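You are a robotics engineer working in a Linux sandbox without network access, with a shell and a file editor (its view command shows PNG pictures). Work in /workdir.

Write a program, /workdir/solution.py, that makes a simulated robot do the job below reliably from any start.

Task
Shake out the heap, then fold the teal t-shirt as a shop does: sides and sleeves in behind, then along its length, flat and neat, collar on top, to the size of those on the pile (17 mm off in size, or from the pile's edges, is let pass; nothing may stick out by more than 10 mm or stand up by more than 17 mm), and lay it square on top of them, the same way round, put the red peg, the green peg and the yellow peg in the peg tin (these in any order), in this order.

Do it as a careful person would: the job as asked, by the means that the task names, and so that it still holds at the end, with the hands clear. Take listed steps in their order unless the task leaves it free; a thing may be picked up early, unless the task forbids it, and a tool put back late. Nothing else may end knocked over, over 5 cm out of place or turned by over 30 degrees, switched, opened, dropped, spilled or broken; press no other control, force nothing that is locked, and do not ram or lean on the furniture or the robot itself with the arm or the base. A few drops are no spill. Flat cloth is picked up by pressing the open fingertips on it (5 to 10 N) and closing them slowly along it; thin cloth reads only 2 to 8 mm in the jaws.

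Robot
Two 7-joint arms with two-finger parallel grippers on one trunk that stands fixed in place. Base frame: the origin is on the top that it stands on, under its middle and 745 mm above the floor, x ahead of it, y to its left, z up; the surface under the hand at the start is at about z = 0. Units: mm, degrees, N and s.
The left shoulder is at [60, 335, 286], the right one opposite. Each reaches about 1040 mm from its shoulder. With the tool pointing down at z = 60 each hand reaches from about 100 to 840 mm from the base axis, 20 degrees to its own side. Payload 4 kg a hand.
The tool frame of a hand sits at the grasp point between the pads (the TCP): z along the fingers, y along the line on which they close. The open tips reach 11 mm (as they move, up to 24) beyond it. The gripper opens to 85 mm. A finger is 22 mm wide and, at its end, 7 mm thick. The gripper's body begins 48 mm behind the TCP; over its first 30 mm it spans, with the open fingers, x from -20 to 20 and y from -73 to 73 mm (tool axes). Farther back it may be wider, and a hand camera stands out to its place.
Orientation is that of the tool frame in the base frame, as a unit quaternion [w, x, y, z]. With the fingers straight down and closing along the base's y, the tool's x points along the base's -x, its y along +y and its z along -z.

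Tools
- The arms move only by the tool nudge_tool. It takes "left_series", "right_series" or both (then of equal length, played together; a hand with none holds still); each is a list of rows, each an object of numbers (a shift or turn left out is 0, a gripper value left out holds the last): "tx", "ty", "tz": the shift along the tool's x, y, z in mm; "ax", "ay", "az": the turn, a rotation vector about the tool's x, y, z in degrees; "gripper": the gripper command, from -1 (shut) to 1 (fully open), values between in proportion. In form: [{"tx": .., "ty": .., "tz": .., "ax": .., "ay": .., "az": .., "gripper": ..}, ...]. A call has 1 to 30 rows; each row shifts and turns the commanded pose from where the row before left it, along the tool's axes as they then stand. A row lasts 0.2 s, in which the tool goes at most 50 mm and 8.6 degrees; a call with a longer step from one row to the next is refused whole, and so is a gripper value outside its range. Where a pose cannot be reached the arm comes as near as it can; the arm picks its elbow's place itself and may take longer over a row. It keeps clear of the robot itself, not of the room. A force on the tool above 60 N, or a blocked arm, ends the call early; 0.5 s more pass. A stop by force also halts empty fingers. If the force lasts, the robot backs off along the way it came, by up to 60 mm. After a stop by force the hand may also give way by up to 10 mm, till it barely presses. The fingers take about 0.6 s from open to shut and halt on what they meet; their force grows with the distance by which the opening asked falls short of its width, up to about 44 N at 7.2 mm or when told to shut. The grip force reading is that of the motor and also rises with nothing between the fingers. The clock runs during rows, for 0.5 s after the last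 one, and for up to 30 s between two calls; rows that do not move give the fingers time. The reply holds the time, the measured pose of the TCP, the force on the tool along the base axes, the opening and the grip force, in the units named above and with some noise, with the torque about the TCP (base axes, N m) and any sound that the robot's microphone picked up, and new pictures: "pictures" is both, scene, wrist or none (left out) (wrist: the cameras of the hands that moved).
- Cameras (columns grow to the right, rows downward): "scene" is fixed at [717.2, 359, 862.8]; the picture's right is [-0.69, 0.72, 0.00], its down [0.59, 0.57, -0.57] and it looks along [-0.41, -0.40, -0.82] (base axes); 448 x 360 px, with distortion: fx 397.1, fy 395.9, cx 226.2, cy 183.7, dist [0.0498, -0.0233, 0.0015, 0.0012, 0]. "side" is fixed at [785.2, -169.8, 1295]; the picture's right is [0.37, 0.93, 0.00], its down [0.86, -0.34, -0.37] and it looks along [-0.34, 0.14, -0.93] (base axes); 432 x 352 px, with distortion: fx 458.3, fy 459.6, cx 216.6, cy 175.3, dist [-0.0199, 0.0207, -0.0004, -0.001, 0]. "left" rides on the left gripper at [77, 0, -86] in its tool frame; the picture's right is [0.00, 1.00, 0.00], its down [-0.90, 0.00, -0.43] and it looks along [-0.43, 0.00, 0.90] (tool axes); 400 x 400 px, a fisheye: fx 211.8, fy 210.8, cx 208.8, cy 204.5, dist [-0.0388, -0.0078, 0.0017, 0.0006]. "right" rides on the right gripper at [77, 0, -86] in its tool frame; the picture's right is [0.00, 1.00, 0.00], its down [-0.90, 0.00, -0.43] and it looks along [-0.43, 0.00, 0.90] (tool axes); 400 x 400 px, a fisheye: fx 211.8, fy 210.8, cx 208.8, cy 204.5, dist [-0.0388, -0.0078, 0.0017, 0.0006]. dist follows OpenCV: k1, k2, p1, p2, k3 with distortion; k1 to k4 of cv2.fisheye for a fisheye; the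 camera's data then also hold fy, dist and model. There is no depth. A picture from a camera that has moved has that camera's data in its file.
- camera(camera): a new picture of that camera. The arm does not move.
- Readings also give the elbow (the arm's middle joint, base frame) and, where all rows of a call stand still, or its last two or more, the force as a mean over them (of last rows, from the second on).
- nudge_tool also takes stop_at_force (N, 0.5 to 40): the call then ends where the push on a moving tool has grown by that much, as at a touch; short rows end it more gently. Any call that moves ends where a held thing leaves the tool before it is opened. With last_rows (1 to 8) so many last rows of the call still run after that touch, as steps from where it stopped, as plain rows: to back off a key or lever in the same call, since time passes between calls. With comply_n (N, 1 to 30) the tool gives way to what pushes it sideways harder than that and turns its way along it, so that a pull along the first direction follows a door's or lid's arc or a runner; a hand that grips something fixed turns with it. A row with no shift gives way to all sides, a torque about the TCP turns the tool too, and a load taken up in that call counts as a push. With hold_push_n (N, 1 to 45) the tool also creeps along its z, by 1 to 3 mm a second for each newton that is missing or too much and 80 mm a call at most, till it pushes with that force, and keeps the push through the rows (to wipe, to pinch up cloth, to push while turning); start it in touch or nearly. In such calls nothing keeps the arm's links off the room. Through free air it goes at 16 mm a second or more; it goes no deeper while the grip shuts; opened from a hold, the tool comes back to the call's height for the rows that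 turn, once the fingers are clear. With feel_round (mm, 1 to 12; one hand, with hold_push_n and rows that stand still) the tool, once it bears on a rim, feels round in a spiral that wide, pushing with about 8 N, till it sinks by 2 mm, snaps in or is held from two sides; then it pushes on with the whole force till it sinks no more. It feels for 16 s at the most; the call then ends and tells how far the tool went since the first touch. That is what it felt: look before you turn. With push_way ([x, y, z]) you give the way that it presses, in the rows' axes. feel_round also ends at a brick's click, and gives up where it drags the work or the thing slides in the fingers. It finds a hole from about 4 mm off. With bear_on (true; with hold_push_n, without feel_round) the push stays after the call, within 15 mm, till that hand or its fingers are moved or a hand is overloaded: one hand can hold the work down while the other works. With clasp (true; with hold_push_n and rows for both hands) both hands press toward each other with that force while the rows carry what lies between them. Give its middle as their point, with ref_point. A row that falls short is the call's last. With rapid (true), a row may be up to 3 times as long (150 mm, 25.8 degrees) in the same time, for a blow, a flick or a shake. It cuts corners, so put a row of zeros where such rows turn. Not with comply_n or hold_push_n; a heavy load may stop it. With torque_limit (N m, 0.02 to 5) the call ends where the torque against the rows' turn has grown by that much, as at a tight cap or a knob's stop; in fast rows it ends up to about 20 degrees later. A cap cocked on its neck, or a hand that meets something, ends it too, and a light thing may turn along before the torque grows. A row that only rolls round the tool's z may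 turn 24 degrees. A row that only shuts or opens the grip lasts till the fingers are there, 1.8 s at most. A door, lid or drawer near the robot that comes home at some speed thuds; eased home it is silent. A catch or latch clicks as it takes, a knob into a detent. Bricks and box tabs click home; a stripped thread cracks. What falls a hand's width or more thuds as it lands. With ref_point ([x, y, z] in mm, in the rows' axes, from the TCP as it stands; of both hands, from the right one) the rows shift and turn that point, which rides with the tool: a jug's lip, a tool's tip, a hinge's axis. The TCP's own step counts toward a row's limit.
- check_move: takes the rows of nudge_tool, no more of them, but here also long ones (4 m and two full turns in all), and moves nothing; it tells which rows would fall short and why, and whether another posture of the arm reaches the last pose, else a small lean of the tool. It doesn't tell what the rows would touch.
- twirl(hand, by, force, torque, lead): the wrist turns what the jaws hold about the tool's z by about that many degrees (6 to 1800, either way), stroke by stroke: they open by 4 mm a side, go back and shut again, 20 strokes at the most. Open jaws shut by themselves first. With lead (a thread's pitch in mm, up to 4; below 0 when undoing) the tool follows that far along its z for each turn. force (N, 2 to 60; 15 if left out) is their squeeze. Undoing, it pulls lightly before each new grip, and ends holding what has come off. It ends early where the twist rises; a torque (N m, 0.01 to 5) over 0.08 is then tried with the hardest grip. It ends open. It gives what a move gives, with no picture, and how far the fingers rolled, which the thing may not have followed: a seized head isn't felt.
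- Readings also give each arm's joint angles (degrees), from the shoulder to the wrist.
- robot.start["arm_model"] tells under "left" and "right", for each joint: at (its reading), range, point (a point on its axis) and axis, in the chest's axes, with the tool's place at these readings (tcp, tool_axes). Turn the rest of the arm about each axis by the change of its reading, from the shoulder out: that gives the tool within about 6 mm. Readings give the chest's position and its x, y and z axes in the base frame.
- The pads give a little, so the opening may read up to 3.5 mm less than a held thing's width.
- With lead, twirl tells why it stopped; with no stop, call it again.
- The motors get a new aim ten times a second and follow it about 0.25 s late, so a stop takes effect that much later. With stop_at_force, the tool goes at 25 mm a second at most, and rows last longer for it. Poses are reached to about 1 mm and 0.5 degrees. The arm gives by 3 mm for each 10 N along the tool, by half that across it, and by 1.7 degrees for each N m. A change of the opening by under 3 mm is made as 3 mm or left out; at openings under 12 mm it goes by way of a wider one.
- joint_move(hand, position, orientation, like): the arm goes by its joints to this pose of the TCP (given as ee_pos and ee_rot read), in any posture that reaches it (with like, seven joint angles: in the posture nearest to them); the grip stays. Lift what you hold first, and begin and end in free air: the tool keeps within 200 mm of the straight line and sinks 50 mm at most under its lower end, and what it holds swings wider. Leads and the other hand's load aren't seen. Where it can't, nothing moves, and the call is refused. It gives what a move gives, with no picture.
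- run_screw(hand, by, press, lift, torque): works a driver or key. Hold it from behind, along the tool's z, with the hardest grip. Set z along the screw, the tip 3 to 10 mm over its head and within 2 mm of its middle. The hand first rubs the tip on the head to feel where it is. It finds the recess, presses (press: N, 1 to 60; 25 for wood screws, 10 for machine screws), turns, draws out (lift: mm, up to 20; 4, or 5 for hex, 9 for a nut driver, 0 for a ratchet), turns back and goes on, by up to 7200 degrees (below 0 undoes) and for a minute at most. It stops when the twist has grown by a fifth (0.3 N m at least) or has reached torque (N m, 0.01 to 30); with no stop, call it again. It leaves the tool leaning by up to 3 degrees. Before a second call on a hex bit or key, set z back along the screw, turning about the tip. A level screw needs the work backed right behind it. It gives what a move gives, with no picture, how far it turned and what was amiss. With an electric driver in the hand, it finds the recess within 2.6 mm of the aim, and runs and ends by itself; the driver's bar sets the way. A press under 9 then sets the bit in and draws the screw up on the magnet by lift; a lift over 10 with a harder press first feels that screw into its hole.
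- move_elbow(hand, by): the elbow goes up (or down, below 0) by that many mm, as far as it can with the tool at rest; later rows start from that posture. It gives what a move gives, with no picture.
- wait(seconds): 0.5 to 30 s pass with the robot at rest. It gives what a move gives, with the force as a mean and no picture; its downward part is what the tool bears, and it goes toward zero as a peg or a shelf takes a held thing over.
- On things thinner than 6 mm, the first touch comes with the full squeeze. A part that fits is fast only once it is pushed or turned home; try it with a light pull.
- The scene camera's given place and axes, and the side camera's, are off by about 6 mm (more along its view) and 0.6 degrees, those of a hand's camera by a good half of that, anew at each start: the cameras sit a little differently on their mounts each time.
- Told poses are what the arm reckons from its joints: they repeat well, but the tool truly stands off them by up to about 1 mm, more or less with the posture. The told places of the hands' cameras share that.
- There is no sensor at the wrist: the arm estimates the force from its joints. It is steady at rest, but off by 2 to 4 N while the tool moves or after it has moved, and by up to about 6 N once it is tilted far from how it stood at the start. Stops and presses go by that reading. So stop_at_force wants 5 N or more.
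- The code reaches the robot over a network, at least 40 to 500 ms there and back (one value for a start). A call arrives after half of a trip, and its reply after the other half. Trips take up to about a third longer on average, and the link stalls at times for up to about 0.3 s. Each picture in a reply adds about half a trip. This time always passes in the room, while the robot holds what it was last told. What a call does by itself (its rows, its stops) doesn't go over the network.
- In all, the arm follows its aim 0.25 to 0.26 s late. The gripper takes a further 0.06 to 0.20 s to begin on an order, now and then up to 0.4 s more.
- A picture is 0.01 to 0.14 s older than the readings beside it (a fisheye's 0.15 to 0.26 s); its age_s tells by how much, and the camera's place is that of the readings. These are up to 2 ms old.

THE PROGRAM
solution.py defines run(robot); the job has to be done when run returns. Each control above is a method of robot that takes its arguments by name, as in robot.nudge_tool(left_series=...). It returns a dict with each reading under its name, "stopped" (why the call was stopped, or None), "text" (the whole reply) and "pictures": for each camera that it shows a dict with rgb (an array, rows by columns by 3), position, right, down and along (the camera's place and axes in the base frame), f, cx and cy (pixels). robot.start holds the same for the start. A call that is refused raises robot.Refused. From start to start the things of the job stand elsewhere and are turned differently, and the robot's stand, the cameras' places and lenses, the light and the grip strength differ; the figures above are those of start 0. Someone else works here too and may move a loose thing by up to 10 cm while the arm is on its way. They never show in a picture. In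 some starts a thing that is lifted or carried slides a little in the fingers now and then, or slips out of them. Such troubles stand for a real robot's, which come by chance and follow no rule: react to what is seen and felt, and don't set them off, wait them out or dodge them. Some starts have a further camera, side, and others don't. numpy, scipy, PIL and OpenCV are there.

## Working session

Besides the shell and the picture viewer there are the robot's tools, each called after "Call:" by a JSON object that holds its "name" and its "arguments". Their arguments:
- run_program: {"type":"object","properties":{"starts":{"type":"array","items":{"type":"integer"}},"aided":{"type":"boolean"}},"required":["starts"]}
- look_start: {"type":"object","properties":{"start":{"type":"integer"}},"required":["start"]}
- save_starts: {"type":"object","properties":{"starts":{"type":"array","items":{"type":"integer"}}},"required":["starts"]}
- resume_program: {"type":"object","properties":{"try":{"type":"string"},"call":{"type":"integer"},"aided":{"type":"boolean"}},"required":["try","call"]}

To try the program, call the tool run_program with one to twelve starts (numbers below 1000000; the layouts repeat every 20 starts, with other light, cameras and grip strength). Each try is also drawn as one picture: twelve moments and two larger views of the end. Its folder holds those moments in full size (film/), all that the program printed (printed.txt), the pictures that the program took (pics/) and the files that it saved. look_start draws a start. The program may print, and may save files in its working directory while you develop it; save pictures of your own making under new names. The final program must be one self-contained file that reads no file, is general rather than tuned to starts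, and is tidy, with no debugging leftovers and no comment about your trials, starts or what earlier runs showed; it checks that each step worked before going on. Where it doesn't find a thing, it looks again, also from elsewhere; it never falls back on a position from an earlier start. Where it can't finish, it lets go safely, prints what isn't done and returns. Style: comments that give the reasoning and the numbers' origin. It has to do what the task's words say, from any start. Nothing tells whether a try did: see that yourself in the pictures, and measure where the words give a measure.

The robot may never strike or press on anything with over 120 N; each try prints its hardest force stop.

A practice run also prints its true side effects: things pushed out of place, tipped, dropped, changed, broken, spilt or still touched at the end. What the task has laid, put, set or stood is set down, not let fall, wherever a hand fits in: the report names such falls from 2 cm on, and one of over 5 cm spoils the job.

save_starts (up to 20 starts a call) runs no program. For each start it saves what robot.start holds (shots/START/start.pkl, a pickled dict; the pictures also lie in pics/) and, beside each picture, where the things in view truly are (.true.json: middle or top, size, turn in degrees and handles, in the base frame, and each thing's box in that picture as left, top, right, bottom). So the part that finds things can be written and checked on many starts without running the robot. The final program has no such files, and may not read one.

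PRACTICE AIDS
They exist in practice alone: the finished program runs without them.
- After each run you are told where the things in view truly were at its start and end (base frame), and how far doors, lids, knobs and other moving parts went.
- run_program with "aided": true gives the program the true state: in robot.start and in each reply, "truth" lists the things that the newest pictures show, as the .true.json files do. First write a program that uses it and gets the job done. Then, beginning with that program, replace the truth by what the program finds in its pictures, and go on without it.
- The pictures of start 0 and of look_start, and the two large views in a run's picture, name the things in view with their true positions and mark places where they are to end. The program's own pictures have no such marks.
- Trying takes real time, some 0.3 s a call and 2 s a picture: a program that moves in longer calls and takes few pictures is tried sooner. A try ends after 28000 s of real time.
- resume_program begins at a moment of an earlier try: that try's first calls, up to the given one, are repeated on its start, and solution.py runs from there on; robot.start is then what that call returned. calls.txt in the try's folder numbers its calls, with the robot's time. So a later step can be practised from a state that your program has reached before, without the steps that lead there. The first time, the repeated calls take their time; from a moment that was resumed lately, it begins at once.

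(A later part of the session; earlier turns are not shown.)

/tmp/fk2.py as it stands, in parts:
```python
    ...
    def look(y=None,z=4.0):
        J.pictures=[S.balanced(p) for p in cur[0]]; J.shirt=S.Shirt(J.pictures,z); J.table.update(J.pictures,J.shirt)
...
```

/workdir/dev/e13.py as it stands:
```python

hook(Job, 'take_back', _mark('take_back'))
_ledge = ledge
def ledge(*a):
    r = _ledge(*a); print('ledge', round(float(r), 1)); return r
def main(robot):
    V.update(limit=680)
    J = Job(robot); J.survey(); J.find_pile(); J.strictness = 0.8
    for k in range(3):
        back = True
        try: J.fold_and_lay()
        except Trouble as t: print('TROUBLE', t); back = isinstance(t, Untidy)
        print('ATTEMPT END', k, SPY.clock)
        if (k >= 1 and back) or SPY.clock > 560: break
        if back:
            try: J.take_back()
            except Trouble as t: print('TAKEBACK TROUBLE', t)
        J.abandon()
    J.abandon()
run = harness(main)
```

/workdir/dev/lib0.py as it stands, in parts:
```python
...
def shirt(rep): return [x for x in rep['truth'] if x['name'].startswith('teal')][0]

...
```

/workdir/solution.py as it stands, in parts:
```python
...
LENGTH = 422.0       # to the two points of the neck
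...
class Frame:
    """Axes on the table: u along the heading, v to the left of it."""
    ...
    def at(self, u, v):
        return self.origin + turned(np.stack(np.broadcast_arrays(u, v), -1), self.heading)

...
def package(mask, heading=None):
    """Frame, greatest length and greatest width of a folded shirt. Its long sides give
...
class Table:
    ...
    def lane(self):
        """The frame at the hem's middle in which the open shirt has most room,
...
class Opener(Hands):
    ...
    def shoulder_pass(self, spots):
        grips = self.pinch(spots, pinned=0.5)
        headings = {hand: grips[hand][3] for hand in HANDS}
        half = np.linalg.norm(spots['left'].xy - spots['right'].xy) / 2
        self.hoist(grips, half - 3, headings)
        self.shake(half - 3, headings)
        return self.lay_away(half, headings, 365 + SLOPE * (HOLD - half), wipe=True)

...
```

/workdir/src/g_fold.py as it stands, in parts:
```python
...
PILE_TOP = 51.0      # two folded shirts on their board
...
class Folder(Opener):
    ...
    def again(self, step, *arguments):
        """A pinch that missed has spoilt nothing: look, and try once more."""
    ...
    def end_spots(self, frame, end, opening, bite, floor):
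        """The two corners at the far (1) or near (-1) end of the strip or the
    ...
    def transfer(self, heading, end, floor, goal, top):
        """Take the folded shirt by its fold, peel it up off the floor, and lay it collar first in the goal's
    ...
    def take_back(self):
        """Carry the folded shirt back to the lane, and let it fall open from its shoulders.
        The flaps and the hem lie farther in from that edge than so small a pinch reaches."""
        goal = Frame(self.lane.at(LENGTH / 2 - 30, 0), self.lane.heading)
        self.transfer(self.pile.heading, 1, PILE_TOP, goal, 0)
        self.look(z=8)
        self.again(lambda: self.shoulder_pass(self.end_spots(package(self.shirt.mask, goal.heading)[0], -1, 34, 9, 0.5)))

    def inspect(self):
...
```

```bash
cd /workdir; cat src/a_geometry.py src/b_arms.py src/d_table.py
```

```text
"""Shake out the teal t-shirt, fold it, lay it on the pile, and put the pegs in the tin.

The two hand cameras, calibrated against themselves, draw a map of the table. On
it a clear lane is chosen, in which the shirt is lifted, shaken and laid down
until it lies open and face down. Both sides are folded in to the pile's width,
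the hem is folded over them to the pile's length, and the shirt is turned over
on its way to the pile. There it is measured by the task's own terms: it is
patted down, laid anew or folded anew if it is amiss. The pegs come last.

Lengths are in mm, angles in degrees and forces in N, in the base frame. Where
there is a choice, each option gets a cost in mm of shortfall, and the cheapest wins.
"""
import itertools
from contextlib import suppress

import cv2
import numpy as np
from scipy import ndimage, optimize
from scipy.spatial.transform import Rotation

HANDS = ('left', 'right')
SIDE = {'left': 1, 'right': -1}
OTHER = {'left': 'right', 'right': 'left'}
SHOULDER = {hand: np.array([60.0, 335 * SIDE[hand], 286]) for hand in HANDS}      # as the robot's data give them
PEGS = ('red', 'green', 'yellow')

# The shirt as it measures when it lies open (mm, from the middle of its hem).
WIDTH = 316.0        # across the body
LENGTH = 422.0       # to the two points of the neck
NECK = 55.0          # from the middle line to each of them
SLOPE = 0.47         # fall of the shoulders beyond them
SLEEVE = 240.0       # from the middle line to a sleeve's tip


class Trouble(Exception):
    """A step did not work; the message says which."""


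class Missed(Trouble):
    """A pinch took no cloth, so the shirt still lies as it did."""


class Untidy(Trouble):
    """The shirt lies folded on the pile, but not well enough."""


# ---------------------------------------------------------------- geometry

def unit(v):
    v = np.asarray(v, float)
    return v / (np.linalg.norm(v) + 1e-9)


def way(degrees):
    return np.array([np.cos(np.radians(degrees)), np.sin(np.radians(degrees))])


def bearing(v):
    return float(np.degrees(np.arctan2(v[1], v[0])))


def wrap(degrees, period=360.0, middle=0.0):
    return (degrees - middle + period / 2) % period - period / 2 + middle


def turned(points, degrees):
    c, s = way(degrees)
    return np.asarray(points, float) @ np.array([[c, s], [-s, c]])


def pose(xy, z, heading=0.0, lean=(0.0, 0.0)):
    """A hand pose as six numbers that can be blended linearly.

    heading is the side of the tool on which the camera sits (the jaws close
    across it); lean is the way and angle by which the fingers leave the
    vertical. Blending headings never winds the wrist through its limit.
    """
    return np.array([xy[0], xy[1], z, heading, lean[0], lean[1]], float)


def attitude(p):
    """The rotation of a pose, or of each in an array."""
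    heading, x, y = p[..., 3:].T
    return (Rotation.from_rotvec(np.stack([y, -x, 0 * x], -1), degrees=True)
            * Rotation.from_euler('xz', np.stack([0 * x + 180, heading], -1), degrees=True))


def pointing(p):
    return attitude(p).apply([0, 0, 1])


def shifted(p, dx=0.0, dy=0.0, dz=0.0):
    return p + np.array([dx, dy, dz, 0, 0, 0])


def tip_reach(opening):
    """How far the fingertips stand beyond the TCP: they swing on 57 mm links,
    from the given 11 mm when open to 24 mm when shut."""
    return np.sqrt(57.15 ** 2 - (opening / 2 - 5.3) ** 2) - 32.4


def strain(hand, poses):
    """How far poses lie outside the arm's comfortable range (0 inside it).

    From the arm model: upper arm 421, forearm 314, wrist to TCP 310 mm. The
    elbow's limits keep the wrist 245 to 735 mm from the shoulder, and the wrist
    bends by 117 degrees at most; margins of 25 mm and 10 degrees or so are kept
    to these. The other arm fills 230 mm round its shoulder.
    """
    poses = np.atleast_2d(poses)
    angle = np.linalg.norm(poses[:, 4:], axis=1, keepdims=True) + 1e-9
    tool = np.c_[poses[:, 4:] / angle * np.sin(np.radians(angle)), -np.cos(np.radians(angle))]
    wrist = poses[:, :3] - 310 * tool
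    span = wrist - SHOULDER[hand]
    length = np.linalg.norm(span, axis=1)
    along = span / length[:, None]
    up = [0, 0, 1] - along * along[:, 2:]
    up /= np.linalg.norm(up, axis=1, keepdims=True) + 1e-9
    a = np.clip((421 ** 2 - 314 ** 2 + length ** 2) / (2 * length), 0, 421)
    forearm = span - a[:, None] * along - np.sqrt(421 ** 2 - a ** 2)[:, None] * up
    bend = np.degrees(np.arccos(np.clip(
        (forearm * tool).sum(1) / np.linalg.norm(forearm, axis=1), -1, 1)))
    return (np.maximum(0, length - 712) + np.maximum(0, 275 - length) + 3 * np.maximum(0, bend - 106)
            + np.maximum(0, 230 - np.linalg.norm(wrist - SHOULDER[OTHER[hand]], axis=1)))


def unwound(hand, xy, heading, roll=158):
    """The nearest heading that keeps the wrist's roll off its end at 175 degrees."""
    ahead = bearing(np.asarray(xy)[:2] - SHOULDER[hand][:2])
    return float(np.clip(heading, ahead - roll, ahead + roll))


def eased(hand, p):
    """The pose with the least change of lean that the arm reaches well."""
    change = np.stack(np.meshgrid(*[np.arange(-60, 61, 3.0)] * 2), -1).reshape(-1, 2)
    poses = p + np.c_[np.zeros((len(change), 4)), change]
    return poses[np.argmin(2 * strain(hand, poses) + np.linalg.norm(change, axis=1))]


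def tip_pose(hand, xy, z, heading, lean=(0.0, 0.0)):
    """The pose that has the shut fingertips at a place. Cloth takes a twist,
    so heading and lean give way where the arm needs it."""
    tip = np.r_[xy, z]
    p = pose(xy, z, unwound(hand, xy, heading), lean)
    p[:3] = tip - tip_reach(0) * pointing(p)
    p = eased(hand, p)
    p[:3] = tip - tip_reach(0) * pointing(p)
    return p


def tip_of(p):
    return p[:3] + tip_reach(0) * pointing(p)


# A hand as balls (x, y, z in its tool frame, radius): knuckles, body, wrist and camera.
BALLS = np.array([[0, 35, -45, 28], [0, -35, -45, 28], [0, 0, -110, 45], [0, 0, -180, 48], [0, 0, -250, 50],
                  [0, 0, -310, 55], [80, 25, -100, 32], [80, -25, -100, 32]], float)


def gaps(first, second):
    """The room between two hands, for each pair from two arrays of poses."""
    a, b = (poses[:, None, :3] + BALLS[:, :3] @ attitude(poses).inv().as_matrix() for poses in (first, second))
    distances = np.linalg.norm(a[:, None, :, None] - b[None, :, None], axis=-1)
    return (distances - BALLS[:, 3:] - BALLS[:, 3]).min((2, 3))


class Frame:
    """Axes on the table: u along the heading, v to the left of it."""

    def __init__(self, origin, heading):
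        self.origin = np.asarray(origin, float)
        self.heading = float(heading)

    def at(self, u, v):
        return self.origin + turned(np.stack(np.broadcast_arrays(u, v), -1), self.heading)

    def local(self, xy):
        return turned(np.asarray(xy)[..., :2] - self.origin, -self.heading)


# -------------------------------------------------------------------- arms

# Out to the sides and above all that is on the table.
HOME = {hand: pose([400, SIDE[hand] * 440], 320) for hand in HANDS}


class Arms:
    """Turns lists of poses into rows, and keeps the latest readings."""

    def __init__(self, robot):
        self.robot = robot
        self.read = robot.start
        self.goal = {}
        self.aim = {}
        for hand in HANDS:
            # The last joint's reading tells which way round the heading is wound.
            self.goal[hand] = pose((0, 0), 0, -SIDE[hand] * self.joints(hand)[6])
            self.resync(hand)

    def position(self, hand):
        return np.array(self.read[hand + '_ee_pos'], float)

    def rotation(self, hand):
        w, x, y, z = self.read[hand + '_ee_rot']
        return Rotation.from_quat([x, y, z, w])

    def joints(self, hand):
        return self.read[hand + '_joint angles']

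    def opening(self, hand):
        return self.read[hand + '_gripper_width']

    def force(self, hand):
        return np.array(self.read[hand + '_wrist_force'], float)

    def resync(self, hand):
        """Take the measured pose as the one that the next rows start from."""
        position, rotation = self.position(hand), self.rotation(hand)
        self.aim[hand] = (position, rotation)
        tool = rotation.apply([0, 0, 1])
        lean = unit(tool[:2]) * np.degrees(np.arccos(np.clip(-tool[2], -1, 1)))
        upright = Rotation.from_rotvec([-lean[1], lean[0], 0], degrees=True) * rotation
        heading = wrap(bearing(upright.apply([1, 0, 0])), middle=self.goal[hand][3])
        self.goal[hand] = pose(position, position[2], heading, lean)

    def call(self, control, **arguments):
        try:
            return getattr(self.robot, control)(**arguments)
        except self.robot.Refused as refusal:
            raise Trouble('the robot refused a move: %s' % refusal) from refusal

    def repose(self, hand, p):
        """Go to p by the joints, elbow up and the wrist mid-range, if the robot finds a way."""
        x, y, z, w = attitude(p).as_quat()
        try:
            self.read = self.call('joint_move', hand=hand, position=p[:3].tolist(), orientation=[w, x, y, z],
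                                  like=[25, 25, 0, 95, 0, 65, 0])
        except Trouble:
            return False
        self.goal[hand] = p
        self.resync(hand)
        return not self.read['stopped']

    def untangle(self):
        """Bring both hands home when the arms are in each other's way. A joint
        move may sink by 50 mm, so it starts no lower than 170."""
        waiting = list(HANDS)
        for forward, aside, up in [(0, 0, 90), (0, 120, 40), (90, 0, 40), (-90, 60, 40)] * 2:
            for hand in waiting:
                p = shifted(self.goal[hand], forward, SIDE[hand] * aside, up)
                p[0], p[2] = np.clip(p[0], 220, 640), min(p[2], 420)
                with suppress(Trouble):
                    self.move({hand: [eased(hand, p)]})
            for hand in waiting * 2:
                if hand in waiting and self.goal[hand][2] > 170 and self.repose(hand, HOME[hand]):
                    waiting.remove(hand)
            if not waiting:
                return
        raise Trouble('the arms are stuck')

    def travel(self, posts, pictures='none'):
        """Take empty hands to poses in free air, first up over all that is on the table."""
        def legs():
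            return {hand: [eased(hand, shifted(self.goal[hand], dz=max(0, 150 - self.goal[hand][2]))), (post, 85)]
                    for hand, post in posts.items()}

        try:
            self.move(legs(), pictures=pictures)
        except Trouble:
            self.untangle()
            self.move(legs(), pictures=pictures)

    def plan(self, legs, step, twist):
        """The waypoints, at most step mm and twist degrees apart, of legs that are
        played together: {hand: [pose or (pose, opening[, least rows])]}."""
        points = {hand: [(self.goal[hand], None)] for hand in legs}
        for i in range(max(map(len, legs.values()))):
            now = {}
            count = 1
            for hand, path in legs.items():
                start = points[hand][-1][0]
                leg = path[i] if i < len(path) else start
                p, opening, least = (leg + (1,))[:3] if isinstance(leg, tuple) else (leg, None, 1)
                turn = np.hypot(p[3] - start[3], np.linalg.norm(p[4:] - start[4:]))
                count = max(count, least, np.linalg.norm(p[:3] - start[:3]) / step, turn / twist)
                now[hand] = (start, p, opening)
            count = int(np.ceil(count))
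            for hand, (start, p, opening) in now.items():
                points[hand] += [(start + (p - start) * k / count, opening) for k in range(1, count + 1)]
        return {hand: path[1:] for hand, path in points.items()}

    def series(self, points):
        """Waypoints as the tool's arguments: steps along the tool's own axes."""
        series = {}
        for hand, path in points.items():
            position, rotation = self.aim[hand]
            rows = series[hand + '_series'] = []
            for p, opening in path:
                shift = rotation.inv().apply(p[:3] - position)
                turn = (rotation.inv() * attitude(p)).as_rotvec(degrees=True)
                position, rotation = p[:3], attitude(p)
                rows.append(dict(zip(('tx', 'ty', 'tz', 'ax', 'ay', 'az'), np.r_[shift, turn].round(3).tolist())))
                if opening is not None:
                    rows[-1]['gripper'] = float(np.clip(opening / 42.5 - 1, -1, 1))
        return series

    def reaches(self, legs):
        """Whether the arms could play these legs from where they are."""
        return 'short by' not in self.call('check_move', **self.series(self.plan(legs, 400, 60)))['text']

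    def move(self, legs, step=46.0, loaded=False, pictures='none', **options):
        """Play legs together, in rows just under the robot's limits of 50 mm and 8.6 degrees.

        Rows add to the commanded pose, not to the measured one. In free air
        the two agree, so the measured pose is taken over to shed drift; a
        loaded hand is bent away from its command, which is then kept. Falling
        short, or any stop but a touch that was asked for, is raised as Trouble.
        """
        points = self.plan(legs, step, 7.5)
        if pictures == 'wrist':
            # The arm lags by 0.25 s and the picture by as much again: stand still for it.
            points = {hand: path + path[-1:] * 2 for hand, path in points.items()}
        total = len(next(iter(points.values())))
        for i in range(0, total, 30):
            part = {hand: path[i:i + 30] for hand, path in points.items()}
            self.read = self.call('nudge_tool', **self.series(part), **options,
                                  pictures=pictures if i + 30 >= total else 'none')
            stopped = self.read['stopped']
            for hand, path in part.items():
                self.goal[hand] = path[-1][0]
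                self.aim[hand] = (self.goal[hand][:3], attitude(self.goal[hand]))
            # A load of 40 N bends the arm by 12 mm; more than that is a pose not reached.
            short = any(np.linalg.norm(self.position(hand) - self.goal[hand][:3]) > 12 for hand in legs)
            if stopped or short or not loaded:
                for hand in legs:
                    self.resync(hand)
            if stopped and 'stop_at_force' in options:
                break
            if stopped or short:
                raise Trouble('a move %s' % (stopped or 'fell short'))
        return self.read

    def insist(self, legs, **options):
        """A move that opens or shuts the jaws. The robot halts it when cloth
        shifts between them, so what is left of it is played again."""
        for _ in range(2):
            try:
                return self.move(legs, **options)
            except Trouble:
                if 'left the tool' not in (self.read['stopped'] or ''):
                    raise
                done = min(np.argmin([np.linalg.norm((leg[0] if isinstance(leg, tuple) else leg)[:3]
                                                     - self.position(hand)) for leg in path])
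                           for hand, path in legs.items())
                legs = {hand: path[done:] for hand, path in legs.items()}
        return self.move(legs, **options)

    def touch_down(self, hand, lowest):
        """Sink till the hand meets something, or its TCP is at the lowest height.
        At 12 mm a second the stop's delay adds 10 N; 6 N is above the reading's noise."""
        p = self.goal[hand]
        self.move({hand: [shifted(p, dz=lowest - p[2])]}, step=2.5, stop_at_force=6)
        return self.goal[hand]



class Table:
    """Where the top is bare, and where things stand up from it."""

    def __init__(self):
        self.bare = np.zeros(MAP.shape[:2], bool)
        self.tall = np.zeros(MAP.shape[:2], bool)
        self.known = np.zeros(MAP.shape[:2], bool)

    def update(self, pictures, shirt):
        """What the shirt hides stays as it was last seen; at first it is bare."""
        views = [flatten(p, 0) for p in pictures]
        seen = np.logical_or.reduce([valid for _, valid in views])
        bare = np.logical_or.reduce([wooden(rgb) & valid for rgb, valid in views])
        hidden = morph(shirt.mask | np.logical_or.reduce(
            [coloured(rgb, 'teal') & valid for rgb, valid in views]), cv2.MORPH_DILATE, 10)
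        # The tray's rim, the pile and the tin, each laid on the plane of its top.
        tall = agreed([flatten(p, 60) for p in pictures], tray)
        for name, z in (('pink', 50), ('blue', 44)):
            tops = agreed([flatten(p, z) for p in pictures], lambda rgb: coloured(rgb, name))
            tall |= ndimage.binary_fill_holes(morph(tops, cv2.MORPH_OPEN, 8))
        for name in PEGS:
            peg = np.logical_or.reduce([coloured(rgb, name) & valid for rgb, valid in views])
            bare &= ~morph(morph(peg, cv2.MORPH_OPEN, 2), cv2.MORPH_DILATE, 4)
        self.bare = np.where(hidden, self.bare | ~self.known, np.where(seen, bare & ~tall, self.bare))
        self.tall = np.where(seen & ~hidden, tall, self.tall)
        self.known |= seen
        free = largest(morph(morph(self.bare, cv2.MORPH_CLOSE, 2), cv2.MORPH_OPEN, 10))
        self.room = signed_depth(free)
        self.headroom = -signed_depth(self.tall)

    def walled(self, spot):
        """By how many mm the knuckles lack room beside tall things. At the height
        of the tray's rim they stand 26 mm beyond the jaws' opening."""
        knuckles = Frame(spot.xy, spot.outward).at(np.array([[-1], [1]]) * (spot.opening / 2 + 26), [-20, 20])
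        return max(0, 4 - sample(self.headroom, knuckles).min())

    def cramped(self, spot):
        """By how many mm a pinch lacks room, for its knuckles or for its fingertips
        (7 by 22 mm) on the bare top. 4 mm are allowed for the map's error."""
        tips = Frame(spot.xy, spot.outward).at(np.array([[-1], [1]]) * (spot.opening / 2 + 7), [-11, 11])
        return max(self.walled(spot), 4 - sample(self.room, tips).min())

    def lane(self):
        """The frame at the hem's middle in which the open shirt has most room,
        collar away from the robot and as well within both arms' reach as may be."""
        # The open shirt's outline, widened where the hands pinch it.
        u = np.array([-40, 0, 25, 90, 160, 230, 260, 310, 370, LENGTH])
        v = np.array([140, 160, 180, 160, 160, 160, 195, 205, 165, NECK])
        rim = np.c_[np.tile(u, 3), np.r_[v, -v, 0 * v]]
        origins = np.stack(np.meshgrid(np.arange(200, 291, 5.0), np.arange(-300, 301, 3.0)), -1).reshape(-1, 2)
        options = []
        for heading in np.arange(-15, 16, 3.0):
            points = origins[:, None] + turned(rim, heading)
            # 26 mm of bare top all round leave room for a finger; the knuckles want 16 more beside tall things.
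            room = np.minimum(sample(self.room, points), sample(self.headroom, points) - 16)
            cost = ((np.maximum(0, 26 - room) ** 2).sum(1) + 0.5 * heading ** 2
                    + 0.04 * (290 - origins[:, 0]) ** 2 + 0.006 * origins[:, 1] ** 2)
            options.append((cost.min(), heading, origins[np.argmin(cost)]))
        _, heading, origin = min(options, key=lambda option: option[0])
        return Frame(origin, heading)
```

```bash
cd /workdir; cat src/c_vision.py; cat dev/build.sh; cat dev/fk2.py | head -40
```

```text
# ------------------------------------------------------------------ vision

CELL = 2.0                       # mm a cell of the table map, about one pixel of a top view
MAP_X = np.arange(40, 800, CELL)
MAP_Y = np.arange(-760, 760, CELL)
MAP = np.stack(np.meshgrid(MAP_X, MAP_Y, indexing='ij'), -1)

# Hue range (degrees), least saturation and least value (of 255), once the colour cast is
# taken out. They reach from the thing's look in full light to its look in shade.
COLOURS = {
    'teal': (152, 208, 45, 18),
    'pink': (300, 347, 70, 40),
    'orange': (12, 27, 135, 70),
    'blue': (210, 245, 90, 35),
    'red': (347, 372, 110, 45),
    'green': (95, 151, 70, 35),
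    'yellow': (36, 62, 135, 80),
    'print': (43, 75, 90, 90),
}


def project(picture, points):
    """Pixels of base-frame points; far outside the picture where unseen."""
    d = np.asarray(points, float) - picture['position']
    x, y, z = d @ picture['right'], d @ picture['down'], d @ picture['along']
    k = picture.get('dist', np.zeros(5))
    if picture.get('model') == 'fisheye':
        r = np.hypot(x, y) + 1e-9
        t = np.arctan2(r, z)
        gain = t * np.polyval([k[3], k[2], k[1], k[0], 1], t * t) / r
        a, b, seen = x * gain, y * gain, t < 1.1
    else:
        seen = z > np.hypot(x, y)
        x, y = x / np.where(seen, z, 1e9), y / np.where(seen, z, 1e9)
        r2 = x * x + y * y
        gain = np.polyval([k[4], k[1], k[0], 1], r2)
        a = x * gain + 2 * k[2] * x * y + k[3] * (r2 + 2 * x * x)
        b = y * gain + k[2] * (r2 + 2 * y * y) + 2 * k[3] * x * y
    uv = np.stack([picture['f'] * a + picture['cx'],
                   picture.get('fy', picture['f']) * b + picture['cy']], -1)
    return np.where(seen[..., None], uv, -99.0)


def at_height(xy, z):
    xy = np.asarray(xy, float)
    return np.concatenate([xy, np.full(xy.shape[:-1] + (1,), float(z))], -1)


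def balanced(picture):
    """The picture with its colour cast taken out, judged by the table's wood,
    whose red, green and blue stand about as 100 : 83 : 66."""
    rgb = picture['rgb']
    h, s, v = hsv(rgb)
    wood = (h > 15) & (h < 64) & (s > 35) & (s < 135) & (v > 80) & (v < 250)
    if wood.sum() < 2000:
        return picture
    gain = np.array([100, 83, 66]) / np.median(rgb[wood], axis=0)
    gain = np.clip(gain / gain.mean(), 0.85, 1.15)
    return dict(picture, rgb=np.clip(rgb * gain, 0, 255).astype(np.uint8))


def corrected(picture, rotation, error):
    """A hand camera's picture with its place put right. error is by how much it
    displaces things 480 mm away (tool axes); the told errors of place and of
    axes weigh about the same there, so half is laid to each."""
    half = rotation.apply(error) / 2
    tilt = Rotation.from_rotvec(np.cross(half, rotation.apply([0, 0, 1])) / 480)
    axes = {name: tilt.apply(np.array(picture[name], float)) for name in ('right', 'down', 'along')}
    return dict(picture, position=picture['position'] - half, **axes)


def flatten(picture, z, grid=MAP):
    """The picture laid on the plane at height z, and where that is valid.

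    A hand camera's own open fingers cover its picture from 0.15 rad below the
    axis on, save a gap of 0.28 rad to either side.
    """
    uv = project(picture, at_height(grid, z)).astype(np.float32)
    u, v = uv[..., 0], uv[..., 1]
    rows, columns = picture['rgb'].shape[:2]
    valid = (u > 1) & (v > 1) & (u < columns - 2) & (v < rows - 2)
    if picture.get('model') == 'fisheye':
        below = (v - picture['cy']) / picture['f']
        aside = abs(u - picture['cx']) / picture['f']
        valid &= (below < 0.15) | ((aside < 0.26) & (below < 0.55))
    return cv2.remap(picture['rgb'], u, v, cv2.INTER_LINEAR), valid


def hsv(rgb):
    h, s, v = cv2.split(cv2.cvtColor(rgb, cv2.COLOR_RGB2HSV_FULL).astype(np.float32))
    return h * (360 / 256), s, v


def coloured(rgb, name):
    low, high, saturation, value = COLOURS[name]
    h, s, v = hsv(rgb)
    return ((h - low) % 360 <= high - low) & (s >= saturation) & (v >= value)


def wooden(rgb):
    h, s, v = hsv(rgb)
    return (h > 20) & (h < 64) & (s > 48) & (s < 138) & (v > 60)


def tray(rgb):
    """The orange tray has under 0.71 as much green as red, the wood over 0.75.
    Its floor may glare, so the hull of each patch of over 20 cm2 is taken."""
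    cells = (abs(hsv(rgb)[0] - 20) < 13) & (rgb[..., 1] < 0.71 * rgb[..., 0])
    cells = morph(cells, cv2.MORPH_OPEN, 4).astype(np.uint8)
    contours, _ = cv2.findContours(cells, cv2.RETR_EXTERNAL, cv2.CHAIN_APPROX_SIMPLE)
    hulls = np.zeros(cells.shape, np.uint8)
    for contour in contours:
        if cv2.contourArea(contour) * CELL ** 2 > 2000:
            cv2.fillConvexPoly(hulls, cv2.convexHull(contour), 1)
    return hulls > 0


def disc(radius):
    n = 2 * int(round(radius / CELL)) + 1
    return cv2.getStructuringElement(cv2.MORPH_ELLIPSE, (n, n))


def morph(mask, operation, radius):
    return cv2.morphologyEx(mask.astype(np.uint8), operation, disc(radius)) > 0


def largest(mask):
    labels, count = ndimage.label(mask)
    if not count:
        return mask
    return labels == 1 + np.argmax(np.bincount(labels.ravel())[1:])


def outline(mask, grid=MAP):
    contours, _ = cv2.findContours(mask.astype(np.uint8), cv2.RETR_EXTERNAL, cv2.CHAIN_APPROX_NONE)
    c = max(contours, key=len)[:, 0]
    return grid[c[:, 1], c[:, 0]]


def signed_depth(mask):
    """How far each cell lies inside the mask (mm); below zero outside it."""
    inside, outside = (cv2.distanceTransform(m.astype(np.uint8), cv2.DIST_L2, 5) for m in (mask, ~mask))
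    return (CELL * np.clip(np.where(mask, inside - 0.5, 0.5 - outside), -999, 999)).astype(np.float32)


def sample(field, xy):
    xy = np.asarray(xy, float)
    index = [(xy[..., 0] - MAP_X[0]) / CELL, (xy[..., 1] - MAP_Y[0]) / CELL]
    return ndimage.map_coordinates(field.astype(np.float32, copy=False), np.reshape(index, (2, -1)),
                                   output=float, order=1, mode='nearest').reshape(xy.shape[:-1])


def agreed(views, test):
    """Cells that pass the test in every view that shows them. What stands up
    is thrown a different way by each camera, so this keeps its footprint."""
    passed = np.logical_and.reduce([test(rgb) | ~valid for rgb, valid in views])
    return passed & np.logical_or.reduce([valid for _, valid in views])


def tealness(rgb):
    """Share of cloth in a cell, up to scale: 0 lies midway between the wood's
    and the cloth's colour, so a blurred edge is cut at its middle."""
    r, g, b = cv2.split(rgb.astype(np.float32))
    return ((g + b) / 2 - r) / (r + g + b + 30)


def displacement(first, second):
    """By how much things lie shifted in the second of two pictures from one place."""
    (a, a_valid), (b, b_valid) = (flatten(picture, 20) for picture in (first, second))
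    a, b = (cv2.GaussianBlur(tealness(rgb), (0, 0), 2.5) for rgb in (a, b))
    near = np.linalg.norm(MAP - first['position'][:2], axis=-1) < 300
    # Only the edges of coloured things tell a shift; the third unknown is a change of cast.
    cells = morph(a_valid & b_valid & near, cv2.MORPH_ERODE, 30) & (np.hypot(*np.gradient(a)) > 0.004)
    if cells.sum() < 200:
        return np.zeros(2)
    return optimize.least_squares(lambda q: sample(b, MAP[cells] + q[:2]) - a[cells] + q[2] / 100,
                                  np.zeros(3), loss='soft_l1', f_scale=0.02).x[:2]


def relief(pictures, mask, floor):
    """Points (x, y, z) of a folded shirt's top, 12 mm in from its rim: at each place the
    plane, in steps of 1 mm, on which the grain of the cloth agrees best between the
    pictures. A broad patch finds the plane roughly, which rules out chance matches."""
    steps = np.arange(-150, 150.0)
    grid = MAP[mask].mean(0) + np.stack(np.meshgrid(steps, steps, indexing='ij'), -1)
    depth = sample(signed_depth(mask), grid)
    levels = np.arange(floor - 10, floor + 65)
    broad, fine = [], []
    for z in levels:
        grains = []
        for picture in pictures:
            rgb, valid = flatten(picture, z, grid)
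            light = np.log(rgb.astype(np.float32).sum(-1) + 20)
            grain = cv2.GaussianBlur(light, (0, 0), 0.9) - cv2.GaussianBlur(light, (0, 0), 4)
            grains.append((valid & (depth > 6)) * grain / np.sqrt(cv2.GaussianBlur(grain ** 2, (0, 0), 4) + 1e-5))
        score = sum(a * b for a, b in itertools.combinations(grains, 2))
        broad.append(cv2.GaussianBlur(score, (0, 0), 13))
        fine.append(cv2.GaussianBlur(score, (0, 0), 5))
    rough = ndimage.median_filter(levels[ndimage.gaussian_filter1d(broad, 2, axis=0).argmax(0)], 15)
    fine = np.where(abs(levels[:, None, None] - rough) < 9, ndimage.gaussian_filter1d(fine, 1, axis=0), -np.inf)
    return np.dstack([grid, ndimage.median_filter(levels[fine.argmax(0)], 11)])[depth > 12]


class Shirt:
    """What a set of top views shows of the teal shirt, whose outline lies at about
    height z. It is cut from its background at a level of tealness."""

    def __init__(self, pictures, z=4.0, level=-0.02):
        self.views = [flatten(p, z) for p in pictures]
        # The hue finds the cloth; the level then places its edge, up to 5 mm farther out.
        core = agreed(self.views, lambda rgb: coloured(rgb, 'teal'))
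        core = largest(morph(core, cv2.MORPH_OPEN, 3))
        near = morph(core, cv2.MORPH_DILATE, 5)
        mask = core | (near & agreed(self.views, lambda rgb: tealness(rgb) > level))
        # The print on the chest is yellow, and may lie on the rim of a fold.
        hull = morph(mask, cv2.MORPH_CLOSE, 50)
        yellow = [(coloured(rgb, 'print') | coloured(rgb, 'yellow')) & valid & hull for rgb, valid in self.views]
        self.print = morph(np.logical_or.reduce(yellow), cv2.MORPH_OPEN, 3)
        # Its disc is 44 mm across, and so not to be mistaken for a peg.
        self.chest_up = any(morph(cells, cv2.MORPH_OPEN, 10).any() for cells in yellow)
        mask |= hull & morph(self.print, cv2.MORPH_DILATE, 22)
        self.mask = ndimage.binary_fill_holes(largest(morph(mask, cv2.MORPH_CLOSE, 3)))
        self.area = self.mask.sum() * CELL ** 2
        self.depth = signed_depth(self.mask)
        if self.area:
            self.rim = outline(self.mask)
            self.middle = MAP[self.mask].mean(0)

    def outward(self, xy, radius=30.0):
        """The way out of the cloth at a point of its rim."""
        close = self.mask & (np.linalg.norm(MAP - xy, axis=-1) < radius)
        return unit(xy - MAP[close].mean(0)) if close.any() else unit(xy - self.middle)

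    def tips(self):
        """Corners of the outline, each with the share of cloth round it
        (0.5 on a straight edge, 0.25 at a right angle)."""
        kernel = disc(28).astype(np.float32)
        share = sample(cv2.filter2D(self.mask.astype(np.float32), -1, kernel / kernel.sum()), self.rim)
        share = ndimage.gaussian_filter1d(share, 1.5, mode='wrap')
        best = (share == ndimage.minimum_filter1d(share, 25, mode='wrap')) & (share < 0.46)
        return [(self.rim[i], share[i]) for i in np.flatnonzero(best)]

    def edge(self, start, direction, reach=330.0):
        """How far from start the cloth last ends along a direction."""
        steps = np.arange(0, reach)
        depth = sample(self.depth, start + steps[:, None] * direction)
        inside = np.flatnonzero(depth > 0)
        return steps[inside[-1]] + min(depth[inside[-1]], 1.0) if len(inside) else 0.0

    def hem(self, expected=None):
        """The best fit of the body's lower end, a U of the hem and 150 mm of each
        side: its frame, its width and the mean miss in mm."""
        across = np.linspace(-0.46, 0.46, 15)
        up = np.linspace(15, 150, 10)

        def misses(q):
            frame = Frame(q[:2], q[2])
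            rim = frame.at(np.r_[0 * across, up, up], q[3] * np.r_[across, 0 * up + 0.5, 0 * up - 0.5])
            # Nothing lies beside a hem's corners, as the sleeves do beside a fold across the chest.
            beside = frame.at(up[:4], np.array([[1], [-1]]) * (q[3] / 2 + 30))
            return np.r_[sample(self.depth, rim), np.maximum(0, sample(self.depth, beside).ravel() + 15),
                         0.5 * (q[3] - np.clip(q[3], WIDTH - 25, WIDTH + 8))]

        # A first guess for every heading, from the outline's lower end and the sides above it.
        guesses = []
        for heading in np.arange(0, 360, 6.0):
            u, v = turned(self.rim, -heading).T
            sides = v[(u > u.min() + 25) & (u < u.min() + 130)]
            if len(sides):
                origin = turned([np.percentile(u, 6), (sides.min() + sides.max()) / 2], heading)
                guesses.append(np.r_[origin, heading, WIDTH - 10])
        if expected:
            guesses = [np.r_[expected.origin, expected.heading, WIDTH - 10]]
        guesses.sort(key=lambda q: abs(misses(q)).mean())
        fits = [optimize.least_squares(misses, q, loss='soft_l1', f_scale=4, max_nfev=25).x for q in guesses[:4]]
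        best = min(fits, key=lambda q: abs(misses(q)).mean())
        return Frame(best[:2], wrap(best[2])), best[3], abs(misses(best)).sum() / 36

    def spread_out(self, hem):
        """The best fit of the whole open shirt, sleeves aside, starting from its
        hem. Gives a frame whose u runs from the hem's middle to the neck's, and
        the worst faults in mm."""
        # Points on the hem, on the sides below the armpits, on the shoulders and in the 17 mm notch of the neck.
        across = np.linspace(-0.44, 0.44, 9)
        up = np.linspace(20, 215, 9)
        out = np.array([62, 78, 94, 110, 126])
        notch = np.array([-45, -25, 0, 25, 45])

        def misses(q):
            frame, (width, length, tilt, lopsided) = Frame(q[:2], q[2]), q[3:]
            top = np.r_[out, -out, notch]
            drop = np.r_[SLOPE * (out - NECK), SLOPE * (out - NECK), 17 * (1 - (notch / NECK) ** 2)]
            u = np.r_[tilt * across, up, up, length - drop + lopsided * top / WIDTH]
            v = np.r_[width * across, 0 * up + width / 2, 0 * up - width / 2, top]
            return sample(self.depth, frame.at(u, v))

        fit = optimize.least_squares(misses, np.r_[hem.origin, hem.heading, WIDTH, LENGTH, 0, 0],
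                                     loss='soft_l1', f_scale=4, max_nfev=40)
        width, length, tilt, lopsided = fit.x[3:]
        faults = {'narrow': WIDTH - width, 'short': LENGTH - length, 'skew': max(abs(tilt), abs(lopsided)),
                  'ragged': np.sort(abs(fit.fun))[-4:].mean(), 'creased': 100 * self.creases()}
        return Frame(fit.x[:2], wrap(fit.x[2])), faults

    def tucked(self, frame):
        """By how much the shorter sleeve fails to reach out, being doubled over."""
        v = frame.local(self.rim)[:, 1]
        return SLEEVE - min(v.max(), -v.min())

    def creases(self):
        """The share of the cloth, 14 mm in from its rim, on which the shading
        changes sharply: by over 1.1 % a millimetre."""
        inner = (self.depth > 14) & ~morph(self.print, cv2.MORPH_DILATE, 26)
        shares = []
        for rgb, valid in self.views:
            light = np.log(cv2.GaussianBlur(rgb[..., 1:].astype(np.float32).sum(-1), (0, 0), 1.8) + 10)
            steep = np.hypot(*np.gradient(light)) / CELL > 0.011
            if (inner & valid).any():
                shares.append(steep[inner & valid].mean())
        return float(np.mean(shares)) if shares else 1.0


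def package(mask, heading=None):
    """Frame, greatest length and greatest width of a folded shirt. Its long sides give
    the heading; the collar's end is the one whose corners are cut by the shoulders."""
    if mask.sum() * CELL ** 2 < 20000:
        raise Trouble('less than half of a folded shirt is in view')
    rim = outline(mask)
    known = heading is not None
    if not known:
        box = cv2.boxPoints(cv2.minAreaRect(rim.astype(np.float32)))
        heading = bearing(max(box[1] - box[0], box[2] - box[1], key=np.linalg.norm))
    for _ in range(2):
        u, v = turned(rim, -heading).T
        flank = abs(u - (u.min() + u.max()) / 2) < 0.36 * np.ptp(u)
        lines = [np.polyfit(u[flank & side], v[flank & side], 1) for side in (v > v.mean(), v < v.mean())]
        heading += np.degrees(np.arctan(np.mean(lines, 0)[0]))
    local = turned(rim, -heading)
    frame = Frame(turned((local.min(0) + local.max(0)) / 2, heading), heading)
    if not known and frame.local(MAP[mask]).mean(0)[0] < 0:
        frame.heading += 180
    frame.heading = wrap(frame.heading)
    return (frame, *(np.ptp(local, axis=0) + CELL / 2))


def sides(mask, frame, length, width):
    """How far out from a frame's origin a folded shirt reaches: all along its left side,
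    its right side and its fold, rounded corners left out, and at the collar's points."""
    u, v = frame.local(outline(mask)).T
    found = [np.array([out[abs(along - at) < 6].max(initial=0) for at in np.linspace(-0.34, 0.34, 18) * span]
                      + [out.max()]) for along, out, span in ((u, v, length), (u, -v, length), (v, u, width))]
    return found + [np.array([-u.min()])]


def ledge(pictures, shirt, frame, z):
    """How far a lower layer shows beside the top one, whose edge lies at about height z. At that
    edge the light falls off by over 3.3 % a millimetre, thrice as fast as over a bulge;
    and it does so in both views from above that side, as a hand's shadow does not."""
    widths = []
    for side in (1, -1):
        grid = frame.at(np.arange(-80, 80.0)[:, None], side * np.arange(62, 118.0))
        above = sorted(pictures, key=lambda p: -side * frame.local(p['position'])[1])[:2]
        lights = [np.log(flatten(p, z, grid)[0].sum(-1) + 20.0) for p in above]
        falls = -np.array([ndimage.gaussian_filter(light, (6, 1.3), order=(0, 1)) for light in lights])
        steep = ndimage.maximum_filter1d(falls, 3).min(0) > 0.033
        steepest = falls.sum(0) == ndimage.maximum_filter1d(falls.sum(0), 7)
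        depth = sample(shirt.depth, grid)
        # Farther in than 26 mm the print may begin. A ledge counts once it is 8 mm long.
        widths.append(np.sort((depth * (steep & steepest & (depth < 26))).max(1))[-8])
    return max(widths)
#!/bin/bash
cd /workdir; cat src/[a-z]_*.py dev/harness.py "$@" > solution.py; python3 -c "import solution"
# crash check of the folding steps on replayed pictures
import sys,os,pickle,glob
sys.path[:0]=['/workdir','/workdir/dev']
from fake import Fake
import solution as S, numpy as np
os.makedirs('/tmp/fk/x_start7',exist_ok=True); os.chdir('/tmp/fk/x_start7')
L=lambda f: pickle.load(open(sorted(glob.glob('/workdir/runs/'+f))[-1],'rb'))['pictures']
def main(robot):
    J=S.Job(robot); cur=[L('009_start7/snap_001*')]
    def look(y=None,z=4.0):
        J.pictures=[S.balanced(p) for p in cur[0]]; J.shirt=S.Shirt(J.pictures,z); J.table.update(J.pictures,J.shirt)
    J.look=look; J.calibrate=lambda:None; J.survey()
    J.views_round=lambda xy:L('009_start7/snap*pink.pkl'); J.round=[]; J.find_pile()
    cur[0]=L('008_start7/snap*hempass.pkl'); J.strictness=9; J.in_lane=lambda f:True; fr=J.open_shirt(); cur[0]=L("008_start7/snap_005*"); J.look(); J.tip_spots(J.tip_pass(J.tip_spots(None,[]),None),[]); cur[0]=L("008_start7/snap*hempass.pkl"); J.look()
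    J.fold_side(fr,-1,lambda u:85); cur[0]=L('008_start7/snap*foldside.pkl'); J.fold_sides(fr); J.fold_length(fr.heading)
    cur[0]=L('008_start7/snap*foldlength.pkl'); J.look(z=15); J.transfer(fr.heading,-1,0,J.pile,51)
    J.views_round=lambda xy:[S.balanced(p) for p in L('008_start7/snap*pile.pkl')]; J.inspect(); J.transfer(J.pile.heading,1,51,J.pile,51); J.inspect(); J.pat(); J.take_back(); J.fetch()
S.harness(main)(Fake(7))
```

```bash
cd /workdir; python3 - <<'E'
def sub(f,a,b):
    s=open(f).read(); assert s.count(a)==1,(f,a,s.count(a)); open(f,'w').write(s.replace(a,b))
G='src/g_fold.py'
sub(G,'''        goal = Frame(self.lane.at(LENGTH / 2 - 30, 0), self.lane.heading)
        self.transfer(self.pile.heading, 1, PILE_TOP, goal, 0)
        self.look(z=8)
        self.again(lambda: self.shoulder_pass(self.end_spots(package(self.shirt.mask, goal.heading)[0], -1, 34, 9, 0.5)))
''','''        def shake_open():
            frame = package(self.shirt.mask, self.lane.heading)[0]
            self.shoulder_pass(self.end_spots(frame, -1, 34, 9, 0.5))

        self.transfer(self.pile.heading, 1, PILE_TOP, Frame(self.lane.at(LENGTH / 2 - 30, 0), self.lane.heading), 0)
        self.look(z=8)
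        self.again(shake_open)
''')
E
awk 'length>120{print FILENAME": "FNR": "length}' src/*.py; dev/build.sh dev/e13.py; timeout 500 python3 dev/fk2.py 2>&1 | tail -8; cat src/[a-z]_*.py > solution.py; python3 -c "import solution"; python3 -m pyflakes solution.py 2>&1 | head; wc -l solution.py; grep -n -i "trial\|run 0\|start [0-9]\|debug" solution.py
```

```text
real 11 
python3.13: No module named pyflakes
1862 solution.py
```

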